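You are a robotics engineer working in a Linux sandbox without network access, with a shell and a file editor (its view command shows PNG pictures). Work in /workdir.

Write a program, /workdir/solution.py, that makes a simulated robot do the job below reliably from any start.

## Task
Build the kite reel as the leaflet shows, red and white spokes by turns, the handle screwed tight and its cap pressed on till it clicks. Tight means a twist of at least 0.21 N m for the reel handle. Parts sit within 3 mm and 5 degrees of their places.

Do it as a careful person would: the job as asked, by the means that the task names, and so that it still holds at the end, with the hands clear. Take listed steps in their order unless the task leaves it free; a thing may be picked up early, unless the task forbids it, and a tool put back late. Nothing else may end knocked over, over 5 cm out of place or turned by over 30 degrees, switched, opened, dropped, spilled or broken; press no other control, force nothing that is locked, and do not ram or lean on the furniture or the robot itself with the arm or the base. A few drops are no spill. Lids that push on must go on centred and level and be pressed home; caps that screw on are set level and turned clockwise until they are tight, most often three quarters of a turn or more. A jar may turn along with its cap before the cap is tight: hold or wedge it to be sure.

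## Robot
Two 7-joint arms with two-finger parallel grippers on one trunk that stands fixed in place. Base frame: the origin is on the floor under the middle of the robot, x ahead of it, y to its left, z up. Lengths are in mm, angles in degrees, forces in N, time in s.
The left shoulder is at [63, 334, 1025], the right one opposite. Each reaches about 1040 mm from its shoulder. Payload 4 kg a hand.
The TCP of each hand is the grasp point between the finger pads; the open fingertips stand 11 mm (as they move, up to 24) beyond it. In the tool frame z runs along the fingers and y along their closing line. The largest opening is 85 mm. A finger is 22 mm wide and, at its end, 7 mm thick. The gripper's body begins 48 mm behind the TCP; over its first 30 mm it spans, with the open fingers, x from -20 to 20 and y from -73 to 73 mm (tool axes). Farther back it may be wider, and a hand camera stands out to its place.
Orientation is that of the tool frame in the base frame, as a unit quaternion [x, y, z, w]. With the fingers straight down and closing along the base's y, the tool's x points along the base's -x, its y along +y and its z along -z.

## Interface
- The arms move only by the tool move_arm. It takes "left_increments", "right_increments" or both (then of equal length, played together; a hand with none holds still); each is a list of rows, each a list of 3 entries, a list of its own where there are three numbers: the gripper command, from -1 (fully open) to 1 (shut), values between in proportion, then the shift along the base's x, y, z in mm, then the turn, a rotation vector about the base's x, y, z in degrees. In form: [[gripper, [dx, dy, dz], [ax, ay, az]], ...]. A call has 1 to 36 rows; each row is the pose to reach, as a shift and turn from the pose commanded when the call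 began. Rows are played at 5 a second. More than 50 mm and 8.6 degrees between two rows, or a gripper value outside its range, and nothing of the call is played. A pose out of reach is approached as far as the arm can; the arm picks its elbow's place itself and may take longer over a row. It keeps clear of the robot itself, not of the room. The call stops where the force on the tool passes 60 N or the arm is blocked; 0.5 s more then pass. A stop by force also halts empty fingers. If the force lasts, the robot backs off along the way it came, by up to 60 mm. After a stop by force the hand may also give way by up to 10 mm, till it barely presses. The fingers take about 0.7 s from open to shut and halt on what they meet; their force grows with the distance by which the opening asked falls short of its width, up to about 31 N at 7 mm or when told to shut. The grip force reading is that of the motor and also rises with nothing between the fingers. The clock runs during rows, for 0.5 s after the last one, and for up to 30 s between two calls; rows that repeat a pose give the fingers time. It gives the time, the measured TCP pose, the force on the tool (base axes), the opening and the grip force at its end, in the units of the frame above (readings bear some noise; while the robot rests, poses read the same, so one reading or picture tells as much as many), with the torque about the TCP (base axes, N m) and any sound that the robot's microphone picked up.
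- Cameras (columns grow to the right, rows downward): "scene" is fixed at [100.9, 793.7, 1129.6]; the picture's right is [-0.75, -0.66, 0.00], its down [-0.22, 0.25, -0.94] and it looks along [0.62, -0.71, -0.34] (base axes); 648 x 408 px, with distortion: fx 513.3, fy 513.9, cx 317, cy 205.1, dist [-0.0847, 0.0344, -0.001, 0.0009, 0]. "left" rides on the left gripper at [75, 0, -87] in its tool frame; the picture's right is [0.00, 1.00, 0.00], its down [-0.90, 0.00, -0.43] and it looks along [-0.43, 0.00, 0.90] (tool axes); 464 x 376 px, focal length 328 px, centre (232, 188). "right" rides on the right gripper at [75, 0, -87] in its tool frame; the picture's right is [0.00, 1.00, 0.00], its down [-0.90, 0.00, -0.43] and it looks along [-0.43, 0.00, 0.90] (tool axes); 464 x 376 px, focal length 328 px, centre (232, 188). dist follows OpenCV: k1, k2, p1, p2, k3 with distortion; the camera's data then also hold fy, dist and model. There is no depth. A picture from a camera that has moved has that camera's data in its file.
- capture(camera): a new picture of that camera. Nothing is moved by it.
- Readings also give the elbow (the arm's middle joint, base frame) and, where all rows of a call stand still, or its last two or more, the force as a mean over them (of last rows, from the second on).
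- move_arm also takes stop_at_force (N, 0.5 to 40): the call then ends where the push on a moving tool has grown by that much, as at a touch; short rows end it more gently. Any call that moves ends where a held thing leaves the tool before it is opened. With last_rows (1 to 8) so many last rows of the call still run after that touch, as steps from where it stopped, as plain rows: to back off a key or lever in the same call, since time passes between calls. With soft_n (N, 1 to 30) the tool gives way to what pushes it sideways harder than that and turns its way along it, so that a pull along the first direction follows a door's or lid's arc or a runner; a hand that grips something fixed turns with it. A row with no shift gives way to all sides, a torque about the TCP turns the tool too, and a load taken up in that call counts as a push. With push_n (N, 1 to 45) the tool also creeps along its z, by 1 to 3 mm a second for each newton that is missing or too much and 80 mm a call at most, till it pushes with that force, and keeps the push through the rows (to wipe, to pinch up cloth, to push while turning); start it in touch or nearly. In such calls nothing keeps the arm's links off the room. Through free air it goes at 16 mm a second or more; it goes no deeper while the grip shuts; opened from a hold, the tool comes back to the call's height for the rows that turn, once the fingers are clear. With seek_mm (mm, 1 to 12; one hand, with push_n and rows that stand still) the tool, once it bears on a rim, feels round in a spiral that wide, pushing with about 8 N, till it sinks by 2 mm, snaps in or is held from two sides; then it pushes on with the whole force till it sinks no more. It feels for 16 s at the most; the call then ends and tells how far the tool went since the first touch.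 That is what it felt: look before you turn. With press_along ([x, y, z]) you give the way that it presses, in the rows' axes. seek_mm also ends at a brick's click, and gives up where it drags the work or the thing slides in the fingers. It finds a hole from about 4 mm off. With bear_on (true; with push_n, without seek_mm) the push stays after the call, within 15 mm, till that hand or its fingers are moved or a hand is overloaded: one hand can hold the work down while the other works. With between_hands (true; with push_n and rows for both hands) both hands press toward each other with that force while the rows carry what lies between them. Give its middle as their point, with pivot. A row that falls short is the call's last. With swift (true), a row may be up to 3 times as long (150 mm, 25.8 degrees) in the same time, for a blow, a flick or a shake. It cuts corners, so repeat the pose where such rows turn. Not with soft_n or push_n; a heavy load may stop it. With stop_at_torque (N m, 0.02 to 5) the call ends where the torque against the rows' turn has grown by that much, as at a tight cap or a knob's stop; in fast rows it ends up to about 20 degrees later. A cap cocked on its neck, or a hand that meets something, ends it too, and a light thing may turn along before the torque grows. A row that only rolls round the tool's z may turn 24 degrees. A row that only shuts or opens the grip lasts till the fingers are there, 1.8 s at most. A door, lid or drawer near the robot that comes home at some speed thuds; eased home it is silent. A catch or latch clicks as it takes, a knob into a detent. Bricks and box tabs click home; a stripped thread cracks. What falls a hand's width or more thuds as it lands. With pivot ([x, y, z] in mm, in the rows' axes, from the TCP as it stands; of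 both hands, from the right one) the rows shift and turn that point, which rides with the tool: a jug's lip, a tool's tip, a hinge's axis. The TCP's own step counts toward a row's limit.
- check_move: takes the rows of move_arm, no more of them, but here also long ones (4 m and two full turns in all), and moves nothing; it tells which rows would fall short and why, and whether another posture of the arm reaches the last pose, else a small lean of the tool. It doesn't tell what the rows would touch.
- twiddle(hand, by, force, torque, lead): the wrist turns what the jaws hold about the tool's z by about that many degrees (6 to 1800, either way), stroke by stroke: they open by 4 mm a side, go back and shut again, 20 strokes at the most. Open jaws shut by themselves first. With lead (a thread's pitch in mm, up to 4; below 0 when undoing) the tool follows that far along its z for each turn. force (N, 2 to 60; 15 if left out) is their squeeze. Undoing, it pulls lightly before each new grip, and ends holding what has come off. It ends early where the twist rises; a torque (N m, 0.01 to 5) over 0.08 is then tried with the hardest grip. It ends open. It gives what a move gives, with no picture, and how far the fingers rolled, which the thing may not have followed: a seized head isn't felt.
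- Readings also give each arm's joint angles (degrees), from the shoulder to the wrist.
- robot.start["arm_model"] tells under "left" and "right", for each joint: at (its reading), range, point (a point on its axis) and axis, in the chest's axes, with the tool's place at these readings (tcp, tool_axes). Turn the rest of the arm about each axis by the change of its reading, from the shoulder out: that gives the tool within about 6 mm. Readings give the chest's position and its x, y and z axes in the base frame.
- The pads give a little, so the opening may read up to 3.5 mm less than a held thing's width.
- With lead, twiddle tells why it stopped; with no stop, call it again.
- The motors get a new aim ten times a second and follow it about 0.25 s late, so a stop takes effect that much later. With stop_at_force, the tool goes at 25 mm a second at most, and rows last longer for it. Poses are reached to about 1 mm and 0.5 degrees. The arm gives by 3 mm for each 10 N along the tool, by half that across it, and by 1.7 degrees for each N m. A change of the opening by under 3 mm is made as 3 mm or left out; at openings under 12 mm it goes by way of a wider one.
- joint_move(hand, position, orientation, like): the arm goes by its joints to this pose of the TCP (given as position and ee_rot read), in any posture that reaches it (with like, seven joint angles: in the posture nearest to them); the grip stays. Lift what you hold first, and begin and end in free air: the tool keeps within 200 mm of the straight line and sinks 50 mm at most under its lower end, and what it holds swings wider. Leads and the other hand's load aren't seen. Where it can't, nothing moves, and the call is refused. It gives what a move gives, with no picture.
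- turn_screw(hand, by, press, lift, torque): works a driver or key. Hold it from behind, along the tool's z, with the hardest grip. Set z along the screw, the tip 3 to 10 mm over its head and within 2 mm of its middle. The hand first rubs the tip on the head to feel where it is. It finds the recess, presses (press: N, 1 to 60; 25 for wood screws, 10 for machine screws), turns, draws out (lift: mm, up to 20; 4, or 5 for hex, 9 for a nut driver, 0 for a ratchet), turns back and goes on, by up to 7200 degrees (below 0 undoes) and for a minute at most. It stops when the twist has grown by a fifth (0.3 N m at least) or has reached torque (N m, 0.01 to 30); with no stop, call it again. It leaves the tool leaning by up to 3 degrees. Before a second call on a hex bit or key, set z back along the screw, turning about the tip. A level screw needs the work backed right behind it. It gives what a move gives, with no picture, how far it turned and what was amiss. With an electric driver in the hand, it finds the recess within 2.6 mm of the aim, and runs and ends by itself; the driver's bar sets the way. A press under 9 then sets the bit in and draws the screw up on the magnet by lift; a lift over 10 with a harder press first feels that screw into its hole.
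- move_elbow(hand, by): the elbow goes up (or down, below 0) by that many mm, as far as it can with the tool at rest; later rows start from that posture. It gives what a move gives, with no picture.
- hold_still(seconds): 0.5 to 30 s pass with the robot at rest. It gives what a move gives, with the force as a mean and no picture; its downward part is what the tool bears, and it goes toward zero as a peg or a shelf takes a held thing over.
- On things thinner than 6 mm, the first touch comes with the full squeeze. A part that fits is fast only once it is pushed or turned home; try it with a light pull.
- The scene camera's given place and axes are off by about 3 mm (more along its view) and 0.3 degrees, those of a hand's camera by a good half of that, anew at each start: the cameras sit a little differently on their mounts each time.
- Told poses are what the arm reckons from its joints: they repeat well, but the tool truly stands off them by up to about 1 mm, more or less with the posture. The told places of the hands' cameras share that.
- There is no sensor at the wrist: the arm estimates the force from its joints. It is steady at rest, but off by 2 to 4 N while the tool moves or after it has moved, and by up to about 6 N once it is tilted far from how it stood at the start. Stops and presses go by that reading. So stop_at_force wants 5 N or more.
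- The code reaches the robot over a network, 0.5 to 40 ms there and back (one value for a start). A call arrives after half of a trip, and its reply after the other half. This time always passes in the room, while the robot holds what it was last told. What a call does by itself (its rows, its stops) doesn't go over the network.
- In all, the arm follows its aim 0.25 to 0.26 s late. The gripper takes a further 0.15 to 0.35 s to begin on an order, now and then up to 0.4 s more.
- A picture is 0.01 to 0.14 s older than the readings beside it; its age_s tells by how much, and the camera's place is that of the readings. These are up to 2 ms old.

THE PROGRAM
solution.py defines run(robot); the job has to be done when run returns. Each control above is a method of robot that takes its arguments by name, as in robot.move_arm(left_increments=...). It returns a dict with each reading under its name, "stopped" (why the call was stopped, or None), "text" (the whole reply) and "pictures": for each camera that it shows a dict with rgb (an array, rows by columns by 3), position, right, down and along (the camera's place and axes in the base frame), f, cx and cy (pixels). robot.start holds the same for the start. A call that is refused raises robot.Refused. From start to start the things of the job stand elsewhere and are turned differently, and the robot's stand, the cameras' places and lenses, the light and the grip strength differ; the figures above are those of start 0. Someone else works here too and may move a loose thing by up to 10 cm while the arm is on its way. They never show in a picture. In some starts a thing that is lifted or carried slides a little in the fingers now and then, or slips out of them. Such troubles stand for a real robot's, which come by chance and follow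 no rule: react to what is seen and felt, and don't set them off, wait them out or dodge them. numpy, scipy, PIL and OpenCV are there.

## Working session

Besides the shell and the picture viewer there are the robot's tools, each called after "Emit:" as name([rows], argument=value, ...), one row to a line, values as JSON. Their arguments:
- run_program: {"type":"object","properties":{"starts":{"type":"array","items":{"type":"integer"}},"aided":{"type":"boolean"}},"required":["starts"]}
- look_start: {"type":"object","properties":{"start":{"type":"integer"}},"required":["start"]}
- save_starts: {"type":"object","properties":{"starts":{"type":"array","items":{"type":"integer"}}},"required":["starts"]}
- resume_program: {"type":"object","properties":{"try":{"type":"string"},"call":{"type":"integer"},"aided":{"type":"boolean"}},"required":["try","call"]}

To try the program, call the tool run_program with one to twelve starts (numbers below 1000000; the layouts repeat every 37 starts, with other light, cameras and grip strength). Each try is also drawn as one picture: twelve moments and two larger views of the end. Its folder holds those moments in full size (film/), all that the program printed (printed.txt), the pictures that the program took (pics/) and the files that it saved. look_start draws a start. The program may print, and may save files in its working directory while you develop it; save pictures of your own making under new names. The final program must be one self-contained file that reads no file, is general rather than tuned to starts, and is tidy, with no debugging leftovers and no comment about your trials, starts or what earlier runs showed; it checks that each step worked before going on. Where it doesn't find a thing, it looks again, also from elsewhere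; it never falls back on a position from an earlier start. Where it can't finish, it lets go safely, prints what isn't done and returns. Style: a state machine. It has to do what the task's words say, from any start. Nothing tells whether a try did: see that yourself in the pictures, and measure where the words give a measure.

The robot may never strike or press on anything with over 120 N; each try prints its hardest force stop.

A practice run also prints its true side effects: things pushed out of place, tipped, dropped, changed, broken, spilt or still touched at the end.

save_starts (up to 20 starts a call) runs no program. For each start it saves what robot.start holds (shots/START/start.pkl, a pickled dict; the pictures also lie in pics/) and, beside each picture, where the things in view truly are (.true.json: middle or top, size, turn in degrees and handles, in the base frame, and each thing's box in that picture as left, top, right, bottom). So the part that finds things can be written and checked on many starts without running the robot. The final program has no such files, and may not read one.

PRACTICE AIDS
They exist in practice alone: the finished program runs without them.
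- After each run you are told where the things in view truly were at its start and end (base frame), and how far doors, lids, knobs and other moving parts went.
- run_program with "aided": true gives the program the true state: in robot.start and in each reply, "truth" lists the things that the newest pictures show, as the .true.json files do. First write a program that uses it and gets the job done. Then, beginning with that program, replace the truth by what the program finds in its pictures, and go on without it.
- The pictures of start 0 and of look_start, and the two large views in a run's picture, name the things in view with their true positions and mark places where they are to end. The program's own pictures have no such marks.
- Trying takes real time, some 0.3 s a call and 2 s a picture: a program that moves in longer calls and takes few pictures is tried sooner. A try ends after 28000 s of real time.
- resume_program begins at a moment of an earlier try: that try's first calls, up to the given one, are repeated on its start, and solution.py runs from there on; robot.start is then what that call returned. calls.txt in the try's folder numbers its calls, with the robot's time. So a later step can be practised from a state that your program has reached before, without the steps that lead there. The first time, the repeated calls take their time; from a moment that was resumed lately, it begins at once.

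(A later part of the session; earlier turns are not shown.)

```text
   #130 study red spoke err[ 0.1 -0.2 -0.1] lean 90.0/90
red spoke 1: no way to take the red spoke
== red spoke 1 #131 t=236 real=442
   #136 study red spoke err[ 0.3  0.1 -0.1] lean 90.0/90
red spoke 1: no way to take the red spoke
== red spoke 1 #137 t=244 real=456
   #142 study red spoke err[ 0.3  0.1 -0.1] lean 90.0/90
red spoke 1: no way to take the red spoke
== red spoke 1 #143 t=253 real=472
   #148 study red spoke err[ 0.2  0.  -0.1] lean 90.0/90
red spoke 1: no way to take the red spoke
== red spoke 1 #149 t=261 real=486
   #154 study red spoke err[ 0.4 -0.1 -0.1] lean 90.0/90
red spoke 1: no way to take the red spoke
== red spoke 1 #155 t=269 real=501
   #160 study red spoke err[ 0.3  0.  -0.1] lean 90.0/90
red spoke 1: no way to take the red spoke
== red spoke 1 #161 t=276 real=513
   #166 study red spoke err[ 0.4 -0.1 -0.1] lean 90.0/90
red spoke 1: no way to take the red spoke
== red spoke 1 #167 t=285 real=524
   #172 study red spoke err[ 0.3 -0.1 -0.1] lean 90.0/90
red spoke 1: no way to take the red spoke
== red spoke 1 #173 t=293 real=535
   #178 study red spoke err[ 0.4  0.1 -0.1] lean 90.0/90
red spoke 1: no way to take the red spoke
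not done: red spoke 1, red spoke 2, red spoke 3, white spoke 1, white spoke 2, white spoke 3, all spokes checked, drilled disc, ball bearing, brass collar, handle set on, handle run down, handle tight, cap set on, cap pressed home
end #180 t=307 real=556

start 81: the program ran to its end; ended at 344 s after 201 calls; force stops 0; side effects: none; picture: runs/033_start81/film.png
truly, at the start (base frame, mm): reel disc with axle middle [638.0, 120.0, 813.0], turned -90.0 degrees; reel hub middle [597.0, 244.0, 776.0], turned -107.0 degrees; drilled reel disc middle [578.0, -105.0, 757.0], turned 72.0 degrees; ball bearing middle [592.0, 337.0, 748.0], turned -35.0 degrees; brass collar middle [575.0, 400.0, 750.0], turned 166.0 degrees; red spoke middle [653.0, 495.0, 787.0], turned -90.0 degrees; white spoke middle [653.0, 447.0, 787.0], turned -90.0 degrees; red spoke middle [653.0, 303.0, 787.0], turned -90.0 degrees; white spoke middle [653.0, 399.0, 787.0], turned -90.0 degrees; red spoke middle [653.0, 351.0, 787.0], turned -90.0 degrees; white spoke middle [653.0, 255.0, 787.0], turned -90.0 degrees; reel handle middle [638.0, -251.0, 760.0], turned 56.0 degrees; handle cap middle [588.0, -243.0, 752.0], turned -166.0 degrees; reel parts board middle [688.0, 120.0, 745.0], turned -90.0 degrees
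truly, at the end (base frame, mm): reel disc with axle middle [638.0, 120.0, 813.0], turned -90.0 degrees; reel hub middle [638.0, 121.0, 791.0], turned -102.0 degrees; drilled reel disc middle [578.0, -105.0, 757.0], turned 72.0 degrees; ball bearing middle [592.0, 337.0, 748.0], turned -35.0 degrees; brass collar middle [575.0, 400.0, 750.0], turned 166.0 degrees; red spoke middle [653.0, 495.0, 787.0], turned -90.0 degrees; white spoke middle [653.0, 447.0, 787.0], turned -90.0 degrees; red spoke middle [621.0, 288.0, 753.0], turned -175.0 degrees; white spoke middle [653.0, 399.0, 787.0], turned -90.0 degrees; red spoke middle [653.0, 351.0, 787.0], turned -90.0 degrees; white spoke middle [653.0, 255.0, 787.0], turned -90.0 degrees; reel handle middle [639.0, -252.0, 760.0], turned -37.0 degrees; handle cap middle [587.0, -243.0, 752.0], turned -167.0 degrees
old [-61.3   0.   40.5] err[0.2 0.3 1.4] lean 89.1/90
   #94 measure_hold judge 0.55 -> 0.78 turn 0.3 hold [-61.3   0.2  42. ] err[-0.3 -0.9  1. ] lean 90.0/89
   #98 put_down [535.6 516.5 772.4] [571.4 453.9 752.9]
   #104 study red spoke err[ 0.1 -0.2 -0.1] lean 90.0/90
   #112 pick left red spoke at [534.2 518.6 771.7] tilt 28 J7 55 gap 17.2 hold [56.2  0.  51.4] err[-0.2  0.2 -0.1] lean 90.0/90
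   #116 measure_hold judge 0.45 -> 0.53 turn 0.2 hold [54.5  0.2 53. ] err[-0.7 -1.7  0.5] lean 0.3/180
   #120 put_down [551.9 511.9 817.8] [550.2 490.5 744. ]
   #133 pick left red spoke at [550.1 492.5 821.1] tilt 0 J7 -27 gap 18.0 hold [-0.2  0.  77.3] err[-1.4  0.2  0.1] lean 0.2/180
   INJECTED drop of red spoke at [621.0, 290.6, 888.7] row 8
      #135 the held thing left the tool
red spoke 1: the red spoke slipped out of the left hand
== red spoke 1 #136 t=231 real=433
   #141 spot red spoke err[ 0.   0.6 -0.1] lean 90.0/90
   #146 study red spoke err[-0.2  0.5 -0.1] lean 90.0/90
red spoke 1: no way to take the red spoke
== red spoke 1 #147 t=249 real=459
   #152 study red spoke err[-0.   0.5 -0.1] lean 90.0/90
red spoke 1: no way to take the red spoke
== red spoke 1 #153 t=259 real=474
   #158 study red spoke err[-0.1  0.4 -0.1] lean 90.0/90
red spoke 1: no way to take the red spoke
== red spoke 1 #159 t=269 real=490
   #164 study red spoke err[-0.3  0.6 -0.1] lean 90.0/90
red spoke 1: no way to take the red spoke
== red spoke 1 #165 t=279 real=507
   #170 study red spoke err[-0.1  0.6 -0.1] lean 90.0/90
red spoke 1: no way to take the red spoke
== red spoke 1 #171 t=289 real=525
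   #176 study red spoke err[-0.2  0.6 -0.1] lean 90.0/90
red spoke 1: no way to take the red spoke
== red spoke 1 #177 t=299 real=544
   #182 study red spoke err[-0.2  0.4 -0.1] lean 90.0/90
red spoke 1: no way to take the red spoke
== red spoke 1 #183 t=309 real=559
   #188 study red spoke err[-0.1  0.3 -0.1] lean 90.0/90
red spoke 1: no way to take the red spoke
== red spoke 1 #189 t=319 real=574
   #194 study red spoke err[-0.2  0.2 -0.1] lean 90.0/90
red spoke 1: no way to take the red spoke
== red spoke 1 #195 t=330 real=591
   #200 study red spoke err[-0.2  0.5 -0.1] lean 90.0/90
red spoke 1: no way to take the red spoke
not done: red spoke 1, red spoke 2, red spoke 3, white spoke 1, white spoke 2, white spoke 3, all spokes checked, drilled disc, ball bearing, brass collar, handle set on, handle run down, handle tight, cap set on, cap pressed home
end #201 t=344 real=614

start 82: the program ran to its end; ended at 450 s after 251 calls; force stops 0; side effects: none; picture: runs/033_start82/film.png
truly, at the start (base frame, mm): reel disc with axle middle [638.0, 120.0, 813.0], turned -90.0 degrees; reel hub middle [731.0, 453.0, 776.0], turned 7.0 degrees; drilled reel disc middle [633.0, -85.0, 757.0], turned -73.0 degrees; ball bearing middle [583.0, 392.0, 748.0], turned -90.0 degrees; brass collar middle [530.0, 413.0, 750.0], turned -167.0 degrees; red spoke middle [653.0, 495.0, 787.0], turned -90.0 degrees; white spoke middle [653.0, 447.0, 787.0], turned -90.0 degrees; red spoke middle [653.0, 303.0, 787.0], turned -90.0 degrees; white spoke middle [653.0, 399.0, 787.0], turned -90.0 degrees; red spoke middle [653.0, 351.0, 787.0], turned -90.0 degrees; white spoke middle [653.0, 255.0, 787.0], turned -90.0 degrees; reel handle middle [704.0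, -306.0, 760.0], turned 46.0 degrees; handle cap middle [523.0, -227.0, 752.0], turned 98.0 degrees; reel parts board middle [688.0, 120.0, 745.0], turned -90.0 degrees
truly, at the end (base frame, mm): reel disc with axle middle [667.0, 130.0, 813.0], turned -89.0 degrees; reel hub middle [667.0, 129.0, 791.0], turned -15.0 degrees; drilled reel disc middle [667.0, 130.0, 837.0], turned -29.0 degrees; ball bearing middle [635.0, 223.0, 748.0], turned -95.0 degrees; brass collar middle [530.0, 413.0, 750.0], turned -167.0 degrees; red spoke middle [614.0, 98.0, 791.0], turned -149.0 degrees; white spoke middle [669.0, 68.0, 791.0], turned -149.0 degrees; white spoke middle [613.0, 160.0, 791.0], turned -149.0 degrees; red spoke middle [667.0, 192.0, 791.0], turned -179.0 degrees; white spoke middle [721.0, 161.0, 791.0], turned -89.0 degrees; reel handle middle [704.0, -306.0, 760.0], turned 46.0 degrees; handle cap middle [523.0, -227.0, 752.0], turned 98.0 degrees
truly, parts that move: meter cupboard door turns from 0 (shut) to 105 (open) degrees: 0 at the start, 0 to 0 on the way, 0 at the end
4.4] -28.8 err[-0.6 -0.3 -0.1] lean 0.0/0 spin 0.2
   #207 insert depth -1.3 F [-3.   0.4  3.9]
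   #210 follow_reel True 0.87 [667.1 129.8 743.9] -29.0 err[-0.9 -0.2 -0.6] lean 0.0/0 spin -0.0
   #210 seat_miss white spoke 0.73 -0.3
== all spokes checked #210 t=341 real=760
   #212 follow_reel True 0.83 [667.1 129.9 743.7] -29.1 err[-0.9 -0.1 -0.8] lean 0.0/0 spin -0.1
   #212 seat_miss red spoke 0.77 -0.2
   #212 seat_miss white spoke 0.83 0.2
   #212 seat_miss red spoke 0.78 -1.6
   #212 seat_miss white spoke 0.70 -0.9
   #212 seat_miss red spoke 0.77 -1.3
   #212 seat_miss white spoke 0.69 -0.3
== drilled disc #212 t=343 real=763
   #219 pick left drilled disc at [629.6 -82.8 781.1] tilt 12 J7 -17 gap 43.6 hold [-3.3  0.  36.7] err[-0.5 -0.9  0.3] lean 0.5/0 spin -0.1
   #221 measure_hold judge 0.68 -> 0.68 turn 0.0 hold [-3.3  0.  36.7] err[0.2 0.4 0.4] lean 0.1/1 spin -0.1
   #225 insert depth 0.9 F [-1.4 -2.1  3.6]
   #228 follow_reel True 0.93 [666.3 129.2 744. ] -29.1 err[-0.7 -0.8 -0.5] lean 0.0/0 spin -0.1
   #228 seat_miss drilled disc 0.93 -0.0
== ball bearing #228 t=370 real=829
   #235 pick left ball bearing at [582.7 392.1 769.5] tilt 0 J7 -30 gap 28.8 hold [ 0.8  0.  25.1] err[ 0.5  0.  -0.1] lean 0.2/0
   INJECTED drop of ball bearing at [645.1, 195.0, 885.0] row 9
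      #237 the held thing left the tool
ball bearing: the ball bearing slipped out of the left hand
== ball bearing #238 t=388 real=868
   #243 spot ball bearing err[-1.7 -1.9  0.5] lean 0.0/0
ball bearing: no way to take the ball bearing
== ball bearing #244 t=400 real=897
ball bearing: no way to take the ball bearing
== ball bearing #245 t=405 real=909
ball bearing: no way to take the ball bearing
== ball bearing #246 t=410 real=920
ball bearing: no way to take the ball bearing
== ball bearing #247 t=415 real=931
ball bearing: no way to take the ball bearing
== ball bearing #248 t=419 real=943
ball bearing: no way to take the ball bearing
== ball bearing #249 t=424 real=954
ball bearing: no way to take the ball bearing
== ball bearing #249 t=424 real=958
ball bearing: no way to take the ball bearing
== ball bearing #249 t=424 real=962
ball bearing: no way to take the ball bearing
== ball bearing #249 t=424 real=967
ball bearing: no way to take the ball bearing
== ball bearing #249 t=424 real=971
ball bearing: no way to take the ball bearing
not done: ball bearing, brass collar, handle set on, handle run down, handle tight, cap set on, cap pressed home
end #251 t=450 real=1011

start 85: the program ran to its end; ended at 973 s after 566 calls; force stops 0; side effects: none; picture: runs/033_start85/film.png
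truly, at the start (base frame, mm): reel disc with axle middle [639.0, 114.0, 813.0], turned -92.0 degrees; reel hub middle [568.0, 243.0, 776.0], turned -115.0 degrees; drilled reel disc middle [698.0, -263.0, 757.0], turned -92.0 degrees; ball bearing middle [601.0, 343.0, 748.0], turned 7.0 degrees; brass collar middle [561.0, 402.0, 750.0], turned 74.0 degrees; red spoke middle [666.0, 489.0, 787.0], turned -92.0 degrees; white spoke middle [664.0, 441.0, 787.0], turned -92.0 degrees; red spoke middle [660.0, 297.0, 787.0], turned -92.0 degrees; white spoke middle [663.0, 393.0, 787.0], turned -92.0 degrees; red spoke middle [661.0, 345.0, 787.0], turned -92.0 degrees; white spoke middle [658.0, 249.0, 787.0], turned -92.0 degrees; reel handle middle [565.0, -371.0, 751.0], turned 82.0 degrees; handle cap middle [549.0, -259.0, 752.0], turned 35.0 degrees
truly, at the end (base frame, mm): reel disc with axle middle [653.0, 130.0, 813.0], turned 127.0 degrees; reel hub middle [653.0, 130.0, 791.0], turned 109.0 degrees; drilled reel disc middle [653.0, 130.0, 837.0], turned -173.0 degrees; ball bearing middle [653.0, 130.0, 851.0], turned -153.0 degrees; brass collar middle [653.0, 130.0, 862.0], turned -101.0 degrees; red spoke middle [615.0, 179.0, 791.0], turned 36.0 degrees; white spoke middle [592.0, 122.0, 791.0], turned 95.0 degrees; red spoke middle [629.0, 73.0, 791.0], turned -125.0 degrees; white spoke middle [677.0, 187.0, 791.0], turned 66.0 degrees; red spoke middle [714.0, 138.0, 791.0], turned 66.0 degrees; white spoke middle [691.0, 81.0, 791.0], turned 81.0 degrees; reel handle middle [653.0, 130.0, 917.0], turned -64.0 degrees; handle cap middle [653.0, 130.0, 966.0], turned 54.0 degrees
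0.0, [648.0, 126.0, 918.0])]
   #489 follow_reel True 0.90 [651.4 131.  743.9] 6.4 err[ 0.4  3.  -0.6] lean 0.0/0 spin -0.6
   #489 seat_miss handle 0.49 -0.2
   #489 handle_height -0.2 9.5 free 0.19 [(127.0, [651.0, 128.0, 813.0]), (-40.0, [651.0, 128.0, 917.0])]
== handle tight #489 t=830 real=1794
   #498 stay {'push_n': 28.0, 'bear_on': True, 'press_along': [0, 0, -1]} [663.7  50.7 858.9] F [-8.2 -5.3 27.2]
   #498 hold_reel [663.7  50.7 858.9] F [-8.2 -5.3 27.2]
   #499 grip_handle J7 -92 grip 37.9
   #500 twist (41, 6.0, 0.29) True J7 -80 T -0.09
   #501 twist (35, 6.0, 0.48) True J7 -70 T -0.10
   #503 follow_reel True 0.76 [651.9 130.7 743.8] 6.7 err[-0.1  1.7 -0.7] lean 0.0/0 spin -0.3
   #503 seat_miss handle 0.40 -0.5
   #503 handle_height -0.5 0.4 free 0.28 [(127.0, [652.0, 129.0, 813.0]), (-62.0, [652.0, 129.0, 917.0])]
   #506 grip_handle J7 -131 grip 37.6
   #507 twist (41, 6.0, 0.29) True J7 -127 T -0.19
   #508 twist (35, 6.0, 0.48) True J7 -125 T -0.18
   #510 follow_reel True 0.87 [652.2 131.3 743.5] 7.0 err[-0.8  1.3 -1. ] lean 0.0/0 spin -0.0
   #510 seat_miss handle 0.21 -0.4
   #510 handle_height -0.4 0.2 free 0.11 [(127.0, [653.0, 130.0, 813.0]), (-64.0, [653.0, 130.0, 917.0])]
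== cap set on #515 t=878 real=1939
   #515 study cap err[-0.9 -0.4  0.5] lean 0.0/0
   #524 pick left cap at [ 546.7 -255.9  769.9] tilt 12 J7 8 gap 31.2 hold [-1.2  0.  25.5] err[0.6 0.  0.2] lean 0.3/0
   INJECTED drop of cap at [572.1, -157.9, 835.5] row 3
      #526 the held thing left the tool
cap set on: the cap slipped out of the left hand
== cap set on #527 t=897 real=1973
   #535 spot cap err[-0.9 -0.1  0.5] lean 0.0/0
   #535 study cap err[-0.9 -0.1  0.5] lean 0.0/0
   #544 pick left cap at [ 560.9 -200.9  770.1] tilt 12 J7 16 gap 31.2 hold [-1.6  0.  25.7] err[0.5 0.4 0.1] lean 0.0/0
   #547 measure_hold judge 0.57 -> 0.57 turn 0.0 hold [-1.6  0.  25.7] err[0.6 0.6 0.8] lean 0.2/0
   #547 follow_reel True 0.77 [653.1 130.5 743.9] 7.0 err[ 0.1  0.5 -0.6] lean 0.0/0 spin -0.0
   #552 insert depth 0.1 F [ 0.3 -0.3  0.6]
   #555 follow_reel True 0.79 [653.2 130.5 743.8] 5.1 err[ 0.2  0.5 -0.7] lean 0.0/0 spin -1.9
   #555 seat_miss cap 0.87 -0.6
== cap pressed home #555 t=953 real=2058
      #560 ['heard: snap']
   #560 stay {'push_n': 22.0} [653.4 130.8 998.9] F [-2.4  0.9 22. ]
   #564 follow_reel True 0.78 [653.3 130.6 743.4] 5.1 err[ 0.3  0.6 -1.1] lean 0.0/0 spin -1.9
   #564 seat_miss cap 0.91 -0.3
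the kite reel is built
end #566 t=973 real=2086

start 86: the program ran to its end; ended at 229 s after 125 calls; force stops 0; side effects: none; picture: runs/033_start86/film.png
truly, at the start (base frame, mm): reel disc with axle middle [638.0, 70.0, 813.0], turned -90.0 degrees; reel hub middle [721.0, 422.0, 776.0], turned 76.0 degrees; drilled reel disc middle [663.0, -115.0, 757.0], turned -3.0 degrees; ball bearing middle [537.0, 367.0, 748.0], turned 145.0 degrees; brass collar middle [604.0, 381.0, 750.0], turned 75.0 degrees; red spoke middle [653.0, 445.0, 787.0], turned -90.0 degrees; white spoke middle [653.0, 397.0, 787.0], turned -90.0 degrees; red spoke middle [653.0, 253.0, 787.0], turned -90.0 degrees; white spoke middle [653.0, 349.0, 787.0], turned -90.0 degrees; red spoke middle [653.0, 301.0, 787.0], turned -90.0 degrees; white spoke middle [653.0, 205.0, 787.0], turned -90.0 degrees; reel handle middle [681.0, -310.0, 760.0], turned -162.0 degrees; handle cap middle [610.0, -275.0, 752.0], turned -75.0 degrees; reel parts board middle [688.0, 70.0, 745.0], turned -90.0 degrees
truly, at the end (base frame, mm): reel disc with axle middle [638.0, 70.0, 813.0], turned -90.0 degrees; reel hub middle [692.0, 265.0, 759.0], turned -5.0 degrees; drilled reel disc middle [663.0, -115.0, 757.0], turned -3.0 degrees; ball bearing middle [537.0, 367.0, 748.0], turned 145.0 degrees; brass collar middle [604.0, 381.0, 750.0], turned 75.0 degrees; red spoke middle [653.0, 445.0, 787.0], turned -90.0 degrees; white spoke middle [653.0, 397.0, 787.0], turned -90.0 degrees; red spoke middle [653.0, 253.0, 787.0], turned -90.0 degrees; white spoke middle [653.0, 349.0, 787.0], turned -90.0 degrees; red spoke middle [653.0, 301.0, 787.0], turned -90.0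 degrees; white spoke middle [653.0, 205.0, 787.0], turned -90.0 degrees; reel handle middle [675.0, -295.0, 760.0], turned 109.0 degrees; handle cap middle [610.0, -275.0, 752.0], turned -75.0 degrees
== survey #0 t=0 real=0
   #30 calibrate right [-0.3  0.5  0.4] [-0.05, -0.02, -0.01] err[-0.5  0.  -0.3] lean 0.0/0 spin -0.2
   #43 calibrate left [-0.1  0.1  3.5] [-0.01, 0.04, 0.0] err[ 0.4  0.2 -0.5] lean 0.1/0 spin 0.0
== disc with axle #43 t=90 real=174
== hub #43 t=90 real=174
   #43 study hub err[ 0.7 -0.1  0.7] lean 0.0/0
   #52 pick left hub at [721.1 422.1 814.6] tilt 0 J7 -24 gap 31.6 hold [ 0.6 -0.  69.7] err[0.8 0.4 1.5] lean 0.1/0
      #53 stopped in row 9 (left hand): the held thing left the tool; the commanded pose is now the measured one
hub: the hub slipped out of the left hand
== hub #54 t=108 real=201
   #59 spot hub err[ 0.4 -0.   0.6] lean 90.0/90
   #64 study hub err[-0.2  0.1  0.6] lean 90.0/90
hub: no way to take the hub
== hub #65 t=129 real=240
   #70 study hub err[-0.2 -0.   0.6] lean 90.0/90
hub: no way to take the hub
== hub #71 t=139 real=257
   #76 study hub err[-0.1  0.1  0.6] lean 90.0/90
hub: no way to take the hub
== hub #77 t=148 real=273
   #82 study hub err[-0.1 -0.1  0.6] lean 90.0/90
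hub: no way to take the hub
== hub #83 t=158 real=287
   #88 study hub err[-1.  -0.3  0.6] lean 90.0/90
hub: no way to take the hub
== hub #89 t=168 real=303
   #94 study hub err[-0.3  0.1  0.6] lean 90.0/90
hub: no way to take the hub
== hub #95 t=177 real=322
   #100 study hub err[-0.4  0.   0.6] lean 90.0/90
hub: no way to take the hub
== hub #101 t=187 real=338
   #106 study hub err[-0.5  0.1  0.6] lean 90.0/90
hub: no way to take the hub
== hub #107 t=196 real=356
   #112 study hub err[-0.5  0.1  0.6] lean 90.0/90
hub: no way to take the hub
== hub #113 t=206 real=373
   #118 study hub err[ 1.8 -0.1  0.6] lean 90.0/90
hub: no way to take the hub
== hub #119 t=215 real=390
   #124 study hub err[-0.4  0.1  0.6] lean 90.0/90
hub: no way to take the hub
not done: hub, red spoke 1, red spoke 2, red spoke 3, white spoke 1, white spoke 2, white spoke 3, all spokes checked, drilled disc, ball bearing, brass collar, handle set on, handle run down, handle tight, cap set on, cap pressed home
end #125 t=229 real=406

start 87: the program ran to its end; ended at 973 s after 600 calls; force stops 0; side effects: none; picture: runs/033_start87/film.png
truly, at the start (base frame, mm): reel disc with axle middle [633.0, 112.0, 813.0], turned -90.0 degrees; reel hub middle [548.0, 325.0, 776.0], turned -35.0 degrees; drilled reel disc middle [604.0, -97.0, 757.0], turned 100.0 degrees; ball bearing middle [605.0, 379.0, 748.0], turned 85.0 degrees; brass collar middle [557.0, 399.0, 750.0], turned 35.0 degrees; red spoke middle [651.0, 487.0, 787.0], turned -90.0 degrees; white spoke middle [651.0, 439.0, 787.0], turned -90.0 degrees; red spoke middle [650.0, 295.0, 787.0], turned -90.0 degrees; white spoke middle [651.0, 391.0, 787.0], turned -90.0 degrees; red spoke middle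 [650.0, 343.0, 787.0], turned -90.0 degrees; white spoke middle [650.0, 247.0, 787.0], turned -90.0 degrees; reel handle middle [611.0, -255.0, 760.0], turned -171.0 degrees; handle cap middle [515.0, -303.0, 752.0], turned -19.0 degrees; reel parts board middle [683.0, 112.0, 745.0], turned -90.0 degrees
truly, at the end (base frame, mm): reel disc with axle middle [637.0, 119.0, 813.0], turned -94.0 degrees; reel hub middle [637.0, 119.0, 791.0], turned -69.0 degrees; drilled reel disc middle [638.0, 120.0, 837.0], turned 86.0 degrees; ball bearing middle [637.0, 119.0, 851.0], turned 68.0 degrees; brass collar middle [637.0, 119.0, 862.0], turned 0.0 degrees; red spoke middle [633.0, 57.0, 791.0], turned 176.0 degrees; white spoke middle [689.0, 85.0, 791.0], turned -124.0 degrees; red spoke middle [693.0, 146.0, 791.0], turned -65.0 degrees; white spoke middle [581.0, 93.0, 791.0], turned -156.0 degrees; red spoke middle [586.0, 154.0, 791.0], turned -95.0 degrees; white spoke middle [642.0, 181.0, 791.0], turned -125.0 degrees; reel handle middle [637.0, 119.0, 917.0], turned 164.0 degrees; handle cap middle [637.0, 119.0, 966.0], turned 87.0 degrees
507 seat_miss handle 0.47 -0.2
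   #507 handle_height -0.2 1.1 free -0.01 [(-93.0, [635.0, 117.0, 813.0]), (-151.0, [635.0, 117.0, 917.0])]
   #510 grip_handle J7 -110 grip 35.6
   #511 twist (41, 6.0, 0.29) True J7 -78 T -0.09
   #512 twist (35, 6.0, 0.48) True J7 -66 T -0.12
   #514 follow_reel True 0.87 [637.7 119.7 743.7] 26.6 err[ 1.7  0.7 -0.8] lean 0.0/0 spin 0.6
   #514 seat_miss handle 0.45 -0.4
   #514 handle_height -0.4 -1.0 free 0.07 [(-94.0, [636.0, 119.0, 813.0]), (171.0, [636.0, 119.0, 917.0])]
   #518 grip_handle J7 -128 grip 35.8
   #519 twist (41, 6.0, 0.29) True J7 -121 T -0.18
   #520 twist (35, 6.0, 0.48) True J7 -114 T -0.27
   #522 follow_reel True 0.84 [638.  120.7 743.5] 26.4 err[ 1.   0.7 -1. ] lean 0.0/0 spin 0.4
   #522 seat_miss handle 0.32 -0.3
   #522 handle_height -0.3 -0.2 free -0.13 [(-94.0, [637.0, 120.0, 813.0]), (164.0, [637.0, 120.0, 917.0])]
== cap set on #527 t=849 real=1997
   #535 study cap err[0.4 1.7 0.5] lean 0.0/0
   #542 pick right cap at [ 515.1 -301.3  768.7] tilt 0 J7 10 gap 32.0 hold [ 0.9  0.  24.2] err[ 0.9  0.7 -0. ] lean 0.1/0
   #544 measure_hold judge 0.52 -> 0.52 turn 0.0 hold [ 0.9  0.  24.2] err[-0.1  0.8  0.1] lean 0.2/1
   #548 put_down [543.7 -34.  768.6] [544.8 -33.4 744. ]
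   #548 study cap err[-0.5  1.3  0.5] lean 0.0/0
   #558 pick left cap at [545.4 -36.2 769.5] tilt 0 J7 9 gap 32.0 hold [ 0.4  0.  24.8] err[ 1.7 -1.3  0.1] lean 0.3/0
   INJECTED drop of cap at [588.8, 37.3, 921.5] row 4
      #560 the held thing left the tool
cap set on: the cap slipped out of the left hand
== cap set on #561 t=913 real=2082
   #566 spot cap err[ 0.4 -0.2  0.5] lean 0.0/0
   #566 study cap err[ 0.4 -0.2  0.5] lean 0.0/0
   #574 pick left cap at [574.2  16.2 769.4] tilt 0 J7 75 gap 31.5 hold [ 0.2 -0.  24.8] err[ 0.  -1.9  0.1] lean 0.4/0
   #577 measure_hold judge 0.59 -> 0.59 turn 0.0 hold [ 0.2 -0.  24.8] err[ 1.3 -1.2  0.9] lean 0.3/1
   #577 follow_reel True 0.87 [638.2 119.1 743.5] 26.2 err[ 1.2  0.1 -1. ] lean 0.0/0 spin 0.2
   #584 insert depth 0.5 F [-1.6 -0.9  1.3]
   #587 follow_reel True 0.82 [638.3 119.3 743.9] 26.2 err[ 1.3  0.3 -0.6] lean 0.0/0 spin 0.2
   #587 seat_miss cap 0.92 -0.5
== cap pressed home #587 t=952 real=2153
      #594 ['heard: snap']
   #594 stay {'push_n': 22.0} [638.9 119.6 998.5] F [-3.9  1.9 22.5]
   #598 follow_reel True 0.87 [638.5 119.2 743.6] 26.0 err[ 1.5  0.2 -0.9] lean 0.0/0 spin -0.0
   #598 seat_miss cap 0.93 -0.3
the kite reel is built
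end #600 t=973 real=2187

start 104: the program ran to its end; ended at 1688 s after 990 calls; force stops 0; side effects: reel handle on the floor; picture: runs/033_start104/film.png
truly, at the start (base frame, mm): reel disc with axle middle [736.0, 129.0, 813.0], turned -3.0 degrees; reel hub middle [724.0, 433.0, 776.0], turned 21.0 degrees; drilled reel disc middle [712.0, -98.0, 757.0], turned -126.0 degrees; ball bearing middle [600.0, 340.0, 748.0], turned 178.0 degrees; brass collar middle [531.0, 410.0, 750.0], turned 179.0 degrees; red spoke middle [653.0, 495.0, 787.0], turned -90.0 degrees; white spoke middle [653.0, 447.0, 787.0], turned -90.0 degrees; red spoke middle [653.0, 303.0, 787.0], turned -90.0 degrees; white spoke middle [653.0, 399.0, 787.0], turned -90.0 degrees; red spoke middle [653.0, 351.0, 787.0], turned -90.0 degrees; white spoke middle [653.0, 255.0, 787.0], turned -90.0 degrees; reel handle middle [606.0, -293.0, 760.0], turned 50.0 degrees; handle cap middle [519.0, -247.0, 752.0], turned 18.0 degrees; reel parts board middle [688.0, 120.0, 745.0], turned -90.0 degrees
truly, at the end (base frame, mm): reel disc with axle middle [631.0, 125.0, 813.0], turned -3.0 degrees; reel hub middle [631.0, 125.0, 791.0], turned -18.0 degrees; drilled reel disc middle [631.0, 125.0, 837.0], turned -123.0 degrees; ball bearing middle [631.0, 125.0, 851.0], turned -138.0 degrees; brass collar middle [631.0, 125.0, 862.0], turned 160.0 degrees; white spoke middle [570.0, 129.0, 791.0], turned -154.0 degrees; red spoke middle [604.0, 180.0, 791.0], turned -154.0 degrees; white spoke middle [665.0, 177.0, 791.0], turned -64.0 degrees; reel handle middle [387.0, -555.0, 16.0], turned -155.0 degrees; handle cap middle [519.0, -247.0, 752.0],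 turned 18.0 degrees
truly, parts that move: meter cupboard door turns from 0 (shut) to 105 (open) degrees: 0 at the start, 0 to 0 on the way, 0 at the end
8  0.  43.6] err[ 0.  -0.4  0.9] lean 90.0/90
      #325 right hand would fall short: row 27, 28, 29 (row 27: joint 7 at its end (1 is at the shoulder); short by 2.0 mm and 66.0 degrees; another posture of the arm reaches the last pose)
   INJECTED drop of handle at [585.2, -309.1, 902.4] row 3
      #327 ['heard: thud, thud']
      #327 the held thing left the tool
handle set on: the handle slipped out of the right hand
== handle set on #328 t=532 real=1108
   #335 spot handle lost
   #353 spot handle lost
   #371 spot handle lost
   #390 spot handle lost
handle set on: the handle was not found
== handle set on #390 t=636 real=1271
   #395 spot handle lost
   #413 spot handle lost
   #431 spot handle lost
   #450 spot handle lost
handle set on: the handle was not found
== handle set on #450 t=740 real=1446
   #455 spot handle lost
   #473 spot handle lost
   #491 spot handle lost
   #510 spot handle lost
handle set on: the handle was not found
== handle set on #510 t=847 real=1618
   #515 spot handle lost
   #533 spot handle lost
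   #551 spot handle lost
   #570 spot handle lost
handle set on: the handle was not found
== handle set on #570 t=953 real=1745
   #575 spot handle lost
   #593 spot handle lost
   #611 spot handle lost
   #630 spot handle lost
handle set on: the handle was not found
== handle set on #630 t=1059 real=1875
   #635 spot handle lost
   #653 spot handle lost
   #671 spot handle lost
   #690 spot handle lost
handle set on: the handle was not found
== handle set on #690 t=1161 real=2005
   #695 spot handle lost
   #713 spot handle lost
   #731 spot handle lost
   #750 spot handle lost
handle set on: the handle was not found
== handle set on #750 t=1267 real=2154
   #755 spot handle lost
   #773 spot handle lost
   #791 spot handle lost
   #810 spot handle lost
handle set on: the handle was not found
== handle set on #810 t=1373 real=2310
   #815 spot handle lost
   #833 spot handle lost
   #851 spot handle lost
   #870 spot handle lost
handle set on: the handle was not found
== handle set on #870 t=1479 real=2457
   #875 spot handle lost
   #893 spot handle lost
   #911 spot handle lost
   #930 spot handle lost
handle set on: the handle was not found
== handle set on #930 t=1583 real=2587
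   #935 spot handle lost
   #953 spot handle lost
   #971 spot handle lost
   #990 spot handle lost
handle set on: the handle was not found
not done: handle set on, handle run down, handle tight, cap set on, cap pressed home
end #990 t=1688 real=2735

start 107: the program ran to its end; ended at 1533 s after 819 calls; force stops 0; side effects: none; picture: runs/033_start107/film.png
truly, at the start (base frame, mm): reel disc with axle middle [702.0, 109.0, 813.0], turned -157.0 degrees; reel hub middle [706.0, 306.0, 776.0], turned 35.0 degrees; drilled reel disc middle [683.0, -131.0, 757.0], turned -91.0 degrees; ball bearing middle [595.0, 423.0, 748.0], turned -116.0 degrees; brass collar middle [547.0, 414.0, 750.0], turned -107.0 degrees; red spoke middle [647.0, 488.0, 787.0], turned -89.0 degrees; white spoke middle [647.0, 440.0, 787.0], turned -89.0 degrees; red spoke middle [648.0, 296.0, 787.0], turned -89.0 degrees; white spoke middle [647.0, 392.0, 787.0], turned -89.0 degrees; red spoke middle [648.0, 344.0, 787.0], turned -89.0 degrees; white spoke middle [649.0, 248.0, 787.0], turned -89.0 degrees; reel handle middle [661.0, -269.0, 760.0], turned 97.0 degrees; handle cap middle [546.0, -285.0, 752.0], turned -121.0 degrees
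truly, at the end (base frame, mm): reel disc with axle middle [632.0, 123.0, 813.0], turned -156.0 degrees; reel hub middle [632.0, 123.0, 791.0], turned 26.0 degrees; drilled reel disc middle [683.0, -131.0, 757.0], turned -91.0 degrees; ball bearing middle [595.0, 423.0, 748.0], turned -116.0 degrees; brass collar middle [547.0, 414.0, 750.0], turned -107.0 degrees; red spoke middle [625.0, 61.0, 791.0], turned 174.0 degrees; white spoke middle [1101.0, 313.0, 744.0], turned -1.0 degrees; red spoke middle [689.0, 147.0, 791.0], turned -65.0 degrees; white spoke middle [576.0, 98.0, 791.0], turned -156.0 degrees; red spoke middle [582.0, 160.0, 791.0], turned -156.0 degrees; white spoke middle [639.0, 185.0, 791.0], turned -126.0 degrees; reel handle middle [644.0, -271.0, 760.0], turned -173.0 degrees; handle cap middle [546.0, -285.0, 752.0], turned -121.0 degrees
truly, parts that move: meter cupboard door turns from 0 (shut) to 105 (open) degrees: 0 at the start, 0 to 0 on the way, 0 at the end
white spoke 3: the white spoke slipped out of the left hand
== white spoke 3 #190 t=302 real=611
   #195 spot white spoke lost
   #213 spot white spoke lost
   #231 spot white spoke lost
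   #250 spot white spoke lost
white spoke 3: the white spoke was not found
== white spoke 3 #250 t=407 real=813
   #255 spot white spoke lost
   #273 spot white spoke lost
   #291 spot white spoke lost
   #310 spot white spoke lost
white spoke 3: the white spoke was not found
== white spoke 3 #310 t=525 real=1037
   #315 spot white spoke lost
   #333 spot white spoke lost
   #351 spot white spoke lost
   #370 spot white spoke lost
white spoke 3: the white spoke was not found
== white spoke 3 #370 t=646 real=1244
   #375 spot white spoke lost
   #393 spot white spoke lost
   #411 spot white spoke lost
   #430 spot white spoke lost
white spoke 3: the white spoke was not found
== white spoke 3 #430 t=768 real=1447
   #435 spot white spoke lost
   #453 spot white spoke lost
   #471 spot white spoke lost
   #490 spot white spoke lost
white spoke 3: the white spoke was not found
== white spoke 3 #490 t=890 real=1651
   #495 spot white spoke lost
   #513 spot white spoke lost
   #531 spot white spoke lost
   #550 spot white spoke lost
white spoke 3: the white spoke was not found
== white spoke 3 #550 t=1012 real=1808
   #555 spot white spoke lost
   #573 spot white spoke lost
   #591 spot white spoke lost
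   #610 spot white spoke lost
white spoke 3: the white spoke was not found
== white spoke 3 #610 t=1130 real=1961
   #615 spot white spoke lost
   #633 spot white spoke lost
   #651 spot white spoke lost
   #670 spot white spoke lost
white spoke 3: the white spoke was not found
== white spoke 3 #670 t=1247 real=2120
   #675 spot white spoke lost
   #693 spot white spoke err[-44.7 231.   -4.1] lean 6.1/0
   #698 spot white spoke lost
white spoke 3: the white spoke was not where it had been seen
== white spoke 3 #699 t=1304 real=2194
   #704 spot white spoke lost
   #722 spot white spoke lost
   #740 spot white spoke lost
   #759 spot white spoke lost
white spoke 3: the white spoke was not found
== white spoke 3 #759 t=1413 real=2363
   #764 spot white spoke lost
   #782 spot white spoke lost
   #800 spot white spoke lost
   #819 spot white spoke lost
white spoke 3: the white spoke was not found
not done: white spoke 3, all spokes checked, drilled disc, ball bearing, brass collar, handle set on, handle run down, handle tight, cap set on, cap pressed home
end #819 t=1533 real=2534

start 109: the program ran to its end; ended at 1215 s after 744 calls; force stops 0; side effects: none; picture: runs/033_start109/film.png
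truly, at the start (base frame, mm): reel disc with axle middle [699.0, 144.0, 813.0], turned -178.0 degrees; reel hub middle [692.0, 318.0, 776.0], turned 0.0 degrees; drilled reel disc middle [623.0, -104.0, 757.0], turned -10.0 degrees; ball bearing middle [567.0, 337.0, 748.0], turned -150.0 degrees; brass collar middle [608.0, 432.0, 750.0], turned 79.0 degrees; red spoke middle [653.0, 495.0, 787.0], turned -90.0 degrees; white spoke middle [653.0, 447.0, 787.0], turned -90.0 degrees; red spoke middle [653.0, 303.0, 787.0], turned -90.0 degrees; white spoke middle [653.0, 399.0, 787.0], turned -90.0 degrees; red spoke middle [653.0, 351.0, 787.0], turned -90.0 degrees; white spoke middle [653.0, 255.0, 787.0], turned -90.0 degrees; reel handle middle [689.0, -443.0, 751.0], turned -85.0 degrees; handle cap middle [575.0, -271.0, 752.0], turned -171.0 degrees; reel parts board middle [688.0, 120.0, 745.0], turned -90.0 degrees
truly, at the end (base frame, mm): reel disc with axle middle [622.0, 130.0, 813.0], turned -178.0 degrees; reel hub middle [622.0, 130.0, 791.0], turned -13.0 degrees; drilled reel disc middle [623.0, -104.0, 757.0], turned -10.0 degrees; ball bearing middle [567.0, 337.0, 748.0], turned -150.0 degrees; brass collar middle [608.0, 432.0, 750.0], turned 79.0 degrees; red spoke middle [653.0, 495.0, 787.0], turned -90.0 degrees; white spoke middle [653.0, 447.0, 787.0], turned -90.0 degrees; red spoke middle [643.0, 303.0, 788.0], turned -90.0 degrees; white spoke middle [653.0, 399.0, 787.0], turned -90.0 degrees; red spoke middle [653.0, 351.0, 787.0], turned -90.0 degrees; white spoke middle [653.0, 255.0, 787.0], turned -90.0 degrees; reel handle middle [689.0, -443.0, 751.0], turned -85.0 degrees; handle cap middle [575.0, -271.0, 752.0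], turned -171.0 degrees
truly, parts that move: meter cupboard door turns from 0 (shut) to 105 (open) degrees: 0 at the start, 0 to 0 on the way, 0 at the end
      #83 stopped in row 6 (left hand): the held thing left the tool; the commanded pose is now the measured one
red spoke 1: the red spoke slipped out of the left hand
== red spoke 1 #84 t=154 real=303
   #89 spot red spoke lost
   #107 spot red spoke lost
   #125 spot red spoke lost
   #144 spot red spoke lost
red spoke 1: the red spoke was not found
== red spoke 1 #144 t=244 real=445
   #149 spot red spoke lost
   #167 spot red spoke lost
   #185 spot red spoke lost
   #204 spot red spoke lost
red spoke 1: the red spoke was not found
== red spoke 1 #204 t=339 real=586
   #209 spot red spoke lost
   #227 spot red spoke lost
   #245 spot red spoke lost
   #264 spot red spoke lost
red spoke 1: the red spoke was not found
== red spoke 1 #264 t=434 real=745
   #269 spot red spoke lost
   #287 spot red spoke lost
   #305 spot red spoke lost
   #324 spot red spoke lost
red spoke 1: the red spoke was not found
== red spoke 1 #324 t=530 real=914
   #329 spot red spoke lost
   #347 spot red spoke lost
   #365 spot red spoke lost
   #384 spot red spoke lost
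red spoke 1: the red spoke was not found
== red spoke 1 #384 t=626 real=1074
   #389 spot red spoke lost
   #407 spot red spoke lost
   #425 spot red spoke lost
   #444 spot red spoke lost
red spoke 1: the red spoke was not found
== red spoke 1 #444 t=722 real=1216
   #449 spot red spoke lost
   #467 spot red spoke lost
   #485 spot red spoke lost
   #504 spot red spoke lost
red spoke 1: the red spoke was not found
== red spoke 1 #504 t=821 real=1364
   #509 spot red spoke lost
   #527 spot red spoke lost
   #545 spot red spoke lost
   #564 spot red spoke lost
red spoke 1: the red spoke was not found
== red spoke 1 #564 t=917 real=1522
   #569 spot red spoke lost
   #587 spot red spoke lost
   #605 spot red spoke lost
   #624 spot red spoke lost
red spoke 1: the red spoke was not found
== red spoke 1 #624 t=1016 real=1669
   #629 spot red spoke lost
   #647 spot red spoke lost
   #665 spot red spoke lost
   #684 spot red spoke lost
red spoke 1: the red spoke was not found
== red spoke 1 #684 t=1117 real=1780
   #689 spot red spoke lost
   #707 spot red spoke lost
   #725 spot red spoke lost
   #744 spot red spoke lost
red spoke 1: the red spoke was not found
not done: red spoke 1, red spoke 2, red spoke 3, white spoke 1, white spoke 2, white spoke 3, all spokes checked, drilled disc, ball bearing, brass collar, handle set on, handle run down, handle tight, cap set on, cap pressed home
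end #744 t=1215 real=1891

start 90: the program ran to its end; ended at 1358 s after 842 calls; force stops 0; side effects: reel spoke0 on the floor; picture: runs/033_start90/film.png
truly, at the start (base frame, mm): reel disc with axle middle [638.0, 170.0, 813.0], turned -90.0 degrees; reel hub middle [525.0, 318.0, 776.0], turned 83.0 degrees; drilled reel disc middle [596.0, -84.0, 757.0], turned -13.0 degrees; ball bearing middle [605.0, 424.0, 748.0], turned -79.0 degrees; brass collar middle [589.0, 470.0, 750.0], turned 87.0 degrees; red spoke middle [653.0, 545.0, 787.0], turned -90.0 degrees; white spoke middle [653.0, 497.0, 787.0], turned -90.0 degrees; red spoke middle [653.0, 353.0, 787.0], turned -90.0 degrees; white spoke middle [653.0, 449.0, 787.0], turned -90.0 degrees; red spoke middle [653.0, 401.0, 787.0], turned -90.0 degrees; white spoke middle [653.0, 305.0, 787.0], turned -90.0 degrees; reel handle middle [658.0, -327.0, 751.0], turned 93.0 degrees; handle cap middle [603.0, -226.0, 752.0], turned -156.0 degrees
truly, at the end (base frame, mm): reel disc with axle middle [638.0, 169.0, 813.0], turned -90.0 degrees; reel hub middle [639.0, 168.0, 791.0], turned 72.0 degrees; drilled reel disc middle [596.0, -84.0, 757.0], turned -13.0 degrees; ball bearing middle [605.0, 424.0, 748.0], turned -79.0 degrees; brass collar middle [589.0, 470.0, 750.0], turned 87.0 degrees; white spoke middle [653.0, 497.0, 787.0], turned -90.0 degrees; red spoke middle [692.0, 138.0, 791.0], turned -150.0 degrees; white spoke middle [653.0, 449.0, 787.0], turned -90.0 degrees; red spoke middle [639.0, 231.0, 791.0], turned -150.0 degrees; white spoke middle [653.0, 305.0, 787.0], turned -90.0 degrees; reel handle middle [658.0, -327.0, 751.0], turned 93.0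 degrees; handle cap middle [603.0, -226.0, 752.0], turned -156.0 degrees
truly, parts that move: meter cupboard door turns from 0 (shut) to 105 (open) degrees: 0 at the start, 0 to 0 on the way, 0 at the end
181 stopped in row 9 (left hand): the held thing left the tool; the commanded pose is now the measured one
red spoke 3: the red spoke slipped out of the left hand
      #182 ['heard: thud']
== red spoke 3 #182 t=295 real=553
   #187 spot red spoke lost
   #205 spot red spoke lost
   #223 spot red spoke lost
   #242 spot red spoke lost
red spoke 3: the red spoke was not found
== red spoke 3 #242 t=386 real=700
   #247 spot red spoke lost
   #265 spot red spoke lost
   #283 spot red spoke lost
   #302 spot red spoke lost
red spoke 3: the red spoke was not found
== red spoke 3 #302 t=483 real=867
   #307 spot red spoke lost
   #325 spot red spoke lost
   #343 spot red spoke lost
   #362 spot red spoke lost
red spoke 3: the red spoke was not found
== red spoke 3 #362 t=578 real=1036
   #367 spot red spoke lost
   #385 spot red spoke lost
   #403 spot red spoke lost
   #422 spot red spoke lost
red spoke 3: the red spoke was not found
== red spoke 3 #422 t=675 real=1180
   #427 spot red spoke lost
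   #445 spot red spoke lost
   #463 spot red spoke lost
   #482 spot red spoke lost
red spoke 3: the red spoke was not found
== red spoke 3 #482 t=774 real=1328
   #487 spot red spoke lost
   #505 spot red spoke lost
   #523 spot red spoke lost
   #542 spot red spoke lost
red spoke 3: the red spoke was not found
== red spoke 3 #542 t=870 real=1483
   #547 spot red spoke lost
   #565 spot red spoke lost
   #583 spot red spoke lost
   #602 spot red spoke lost
red spoke 3: the red spoke was not found
== red spoke 3 #602 t=968 real=1635
   #607 spot red spoke lost
   #625 spot red spoke lost
   #643 spot red spoke lost
   #662 spot red spoke lost
red spoke 3: the red spoke was not found
== red spoke 3 #662 t=1067 real=1752
   #667 spot red spoke lost
   #685 spot red spoke lost
   #703 spot red spoke lost
   #722 spot red spoke lost
red spoke 3: the red spoke was not found
== red spoke 3 #722 t=1165 real=1864
   #727 spot red spoke lost
   #745 spot red spoke lost
   #763 spot red spoke lost
   #782 spot red spoke lost
red spoke 3: the red spoke was not found
== red spoke 3 #782 t=1262 real=1977
   #787 spot red spoke lost
   #805 spot red spoke lost
   #823 spot red spoke lost
   #842 spot red spoke lost
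red spoke 3: the red spoke was not found
not done: red spoke 3, white spoke 1, white spoke 2, white spoke 3, all spokes checked, drilled disc, ball bearing, brass collar, handle set on, handle run down, handle tight, cap set on, cap pressed home
end #842 t=1358 real=2101
```

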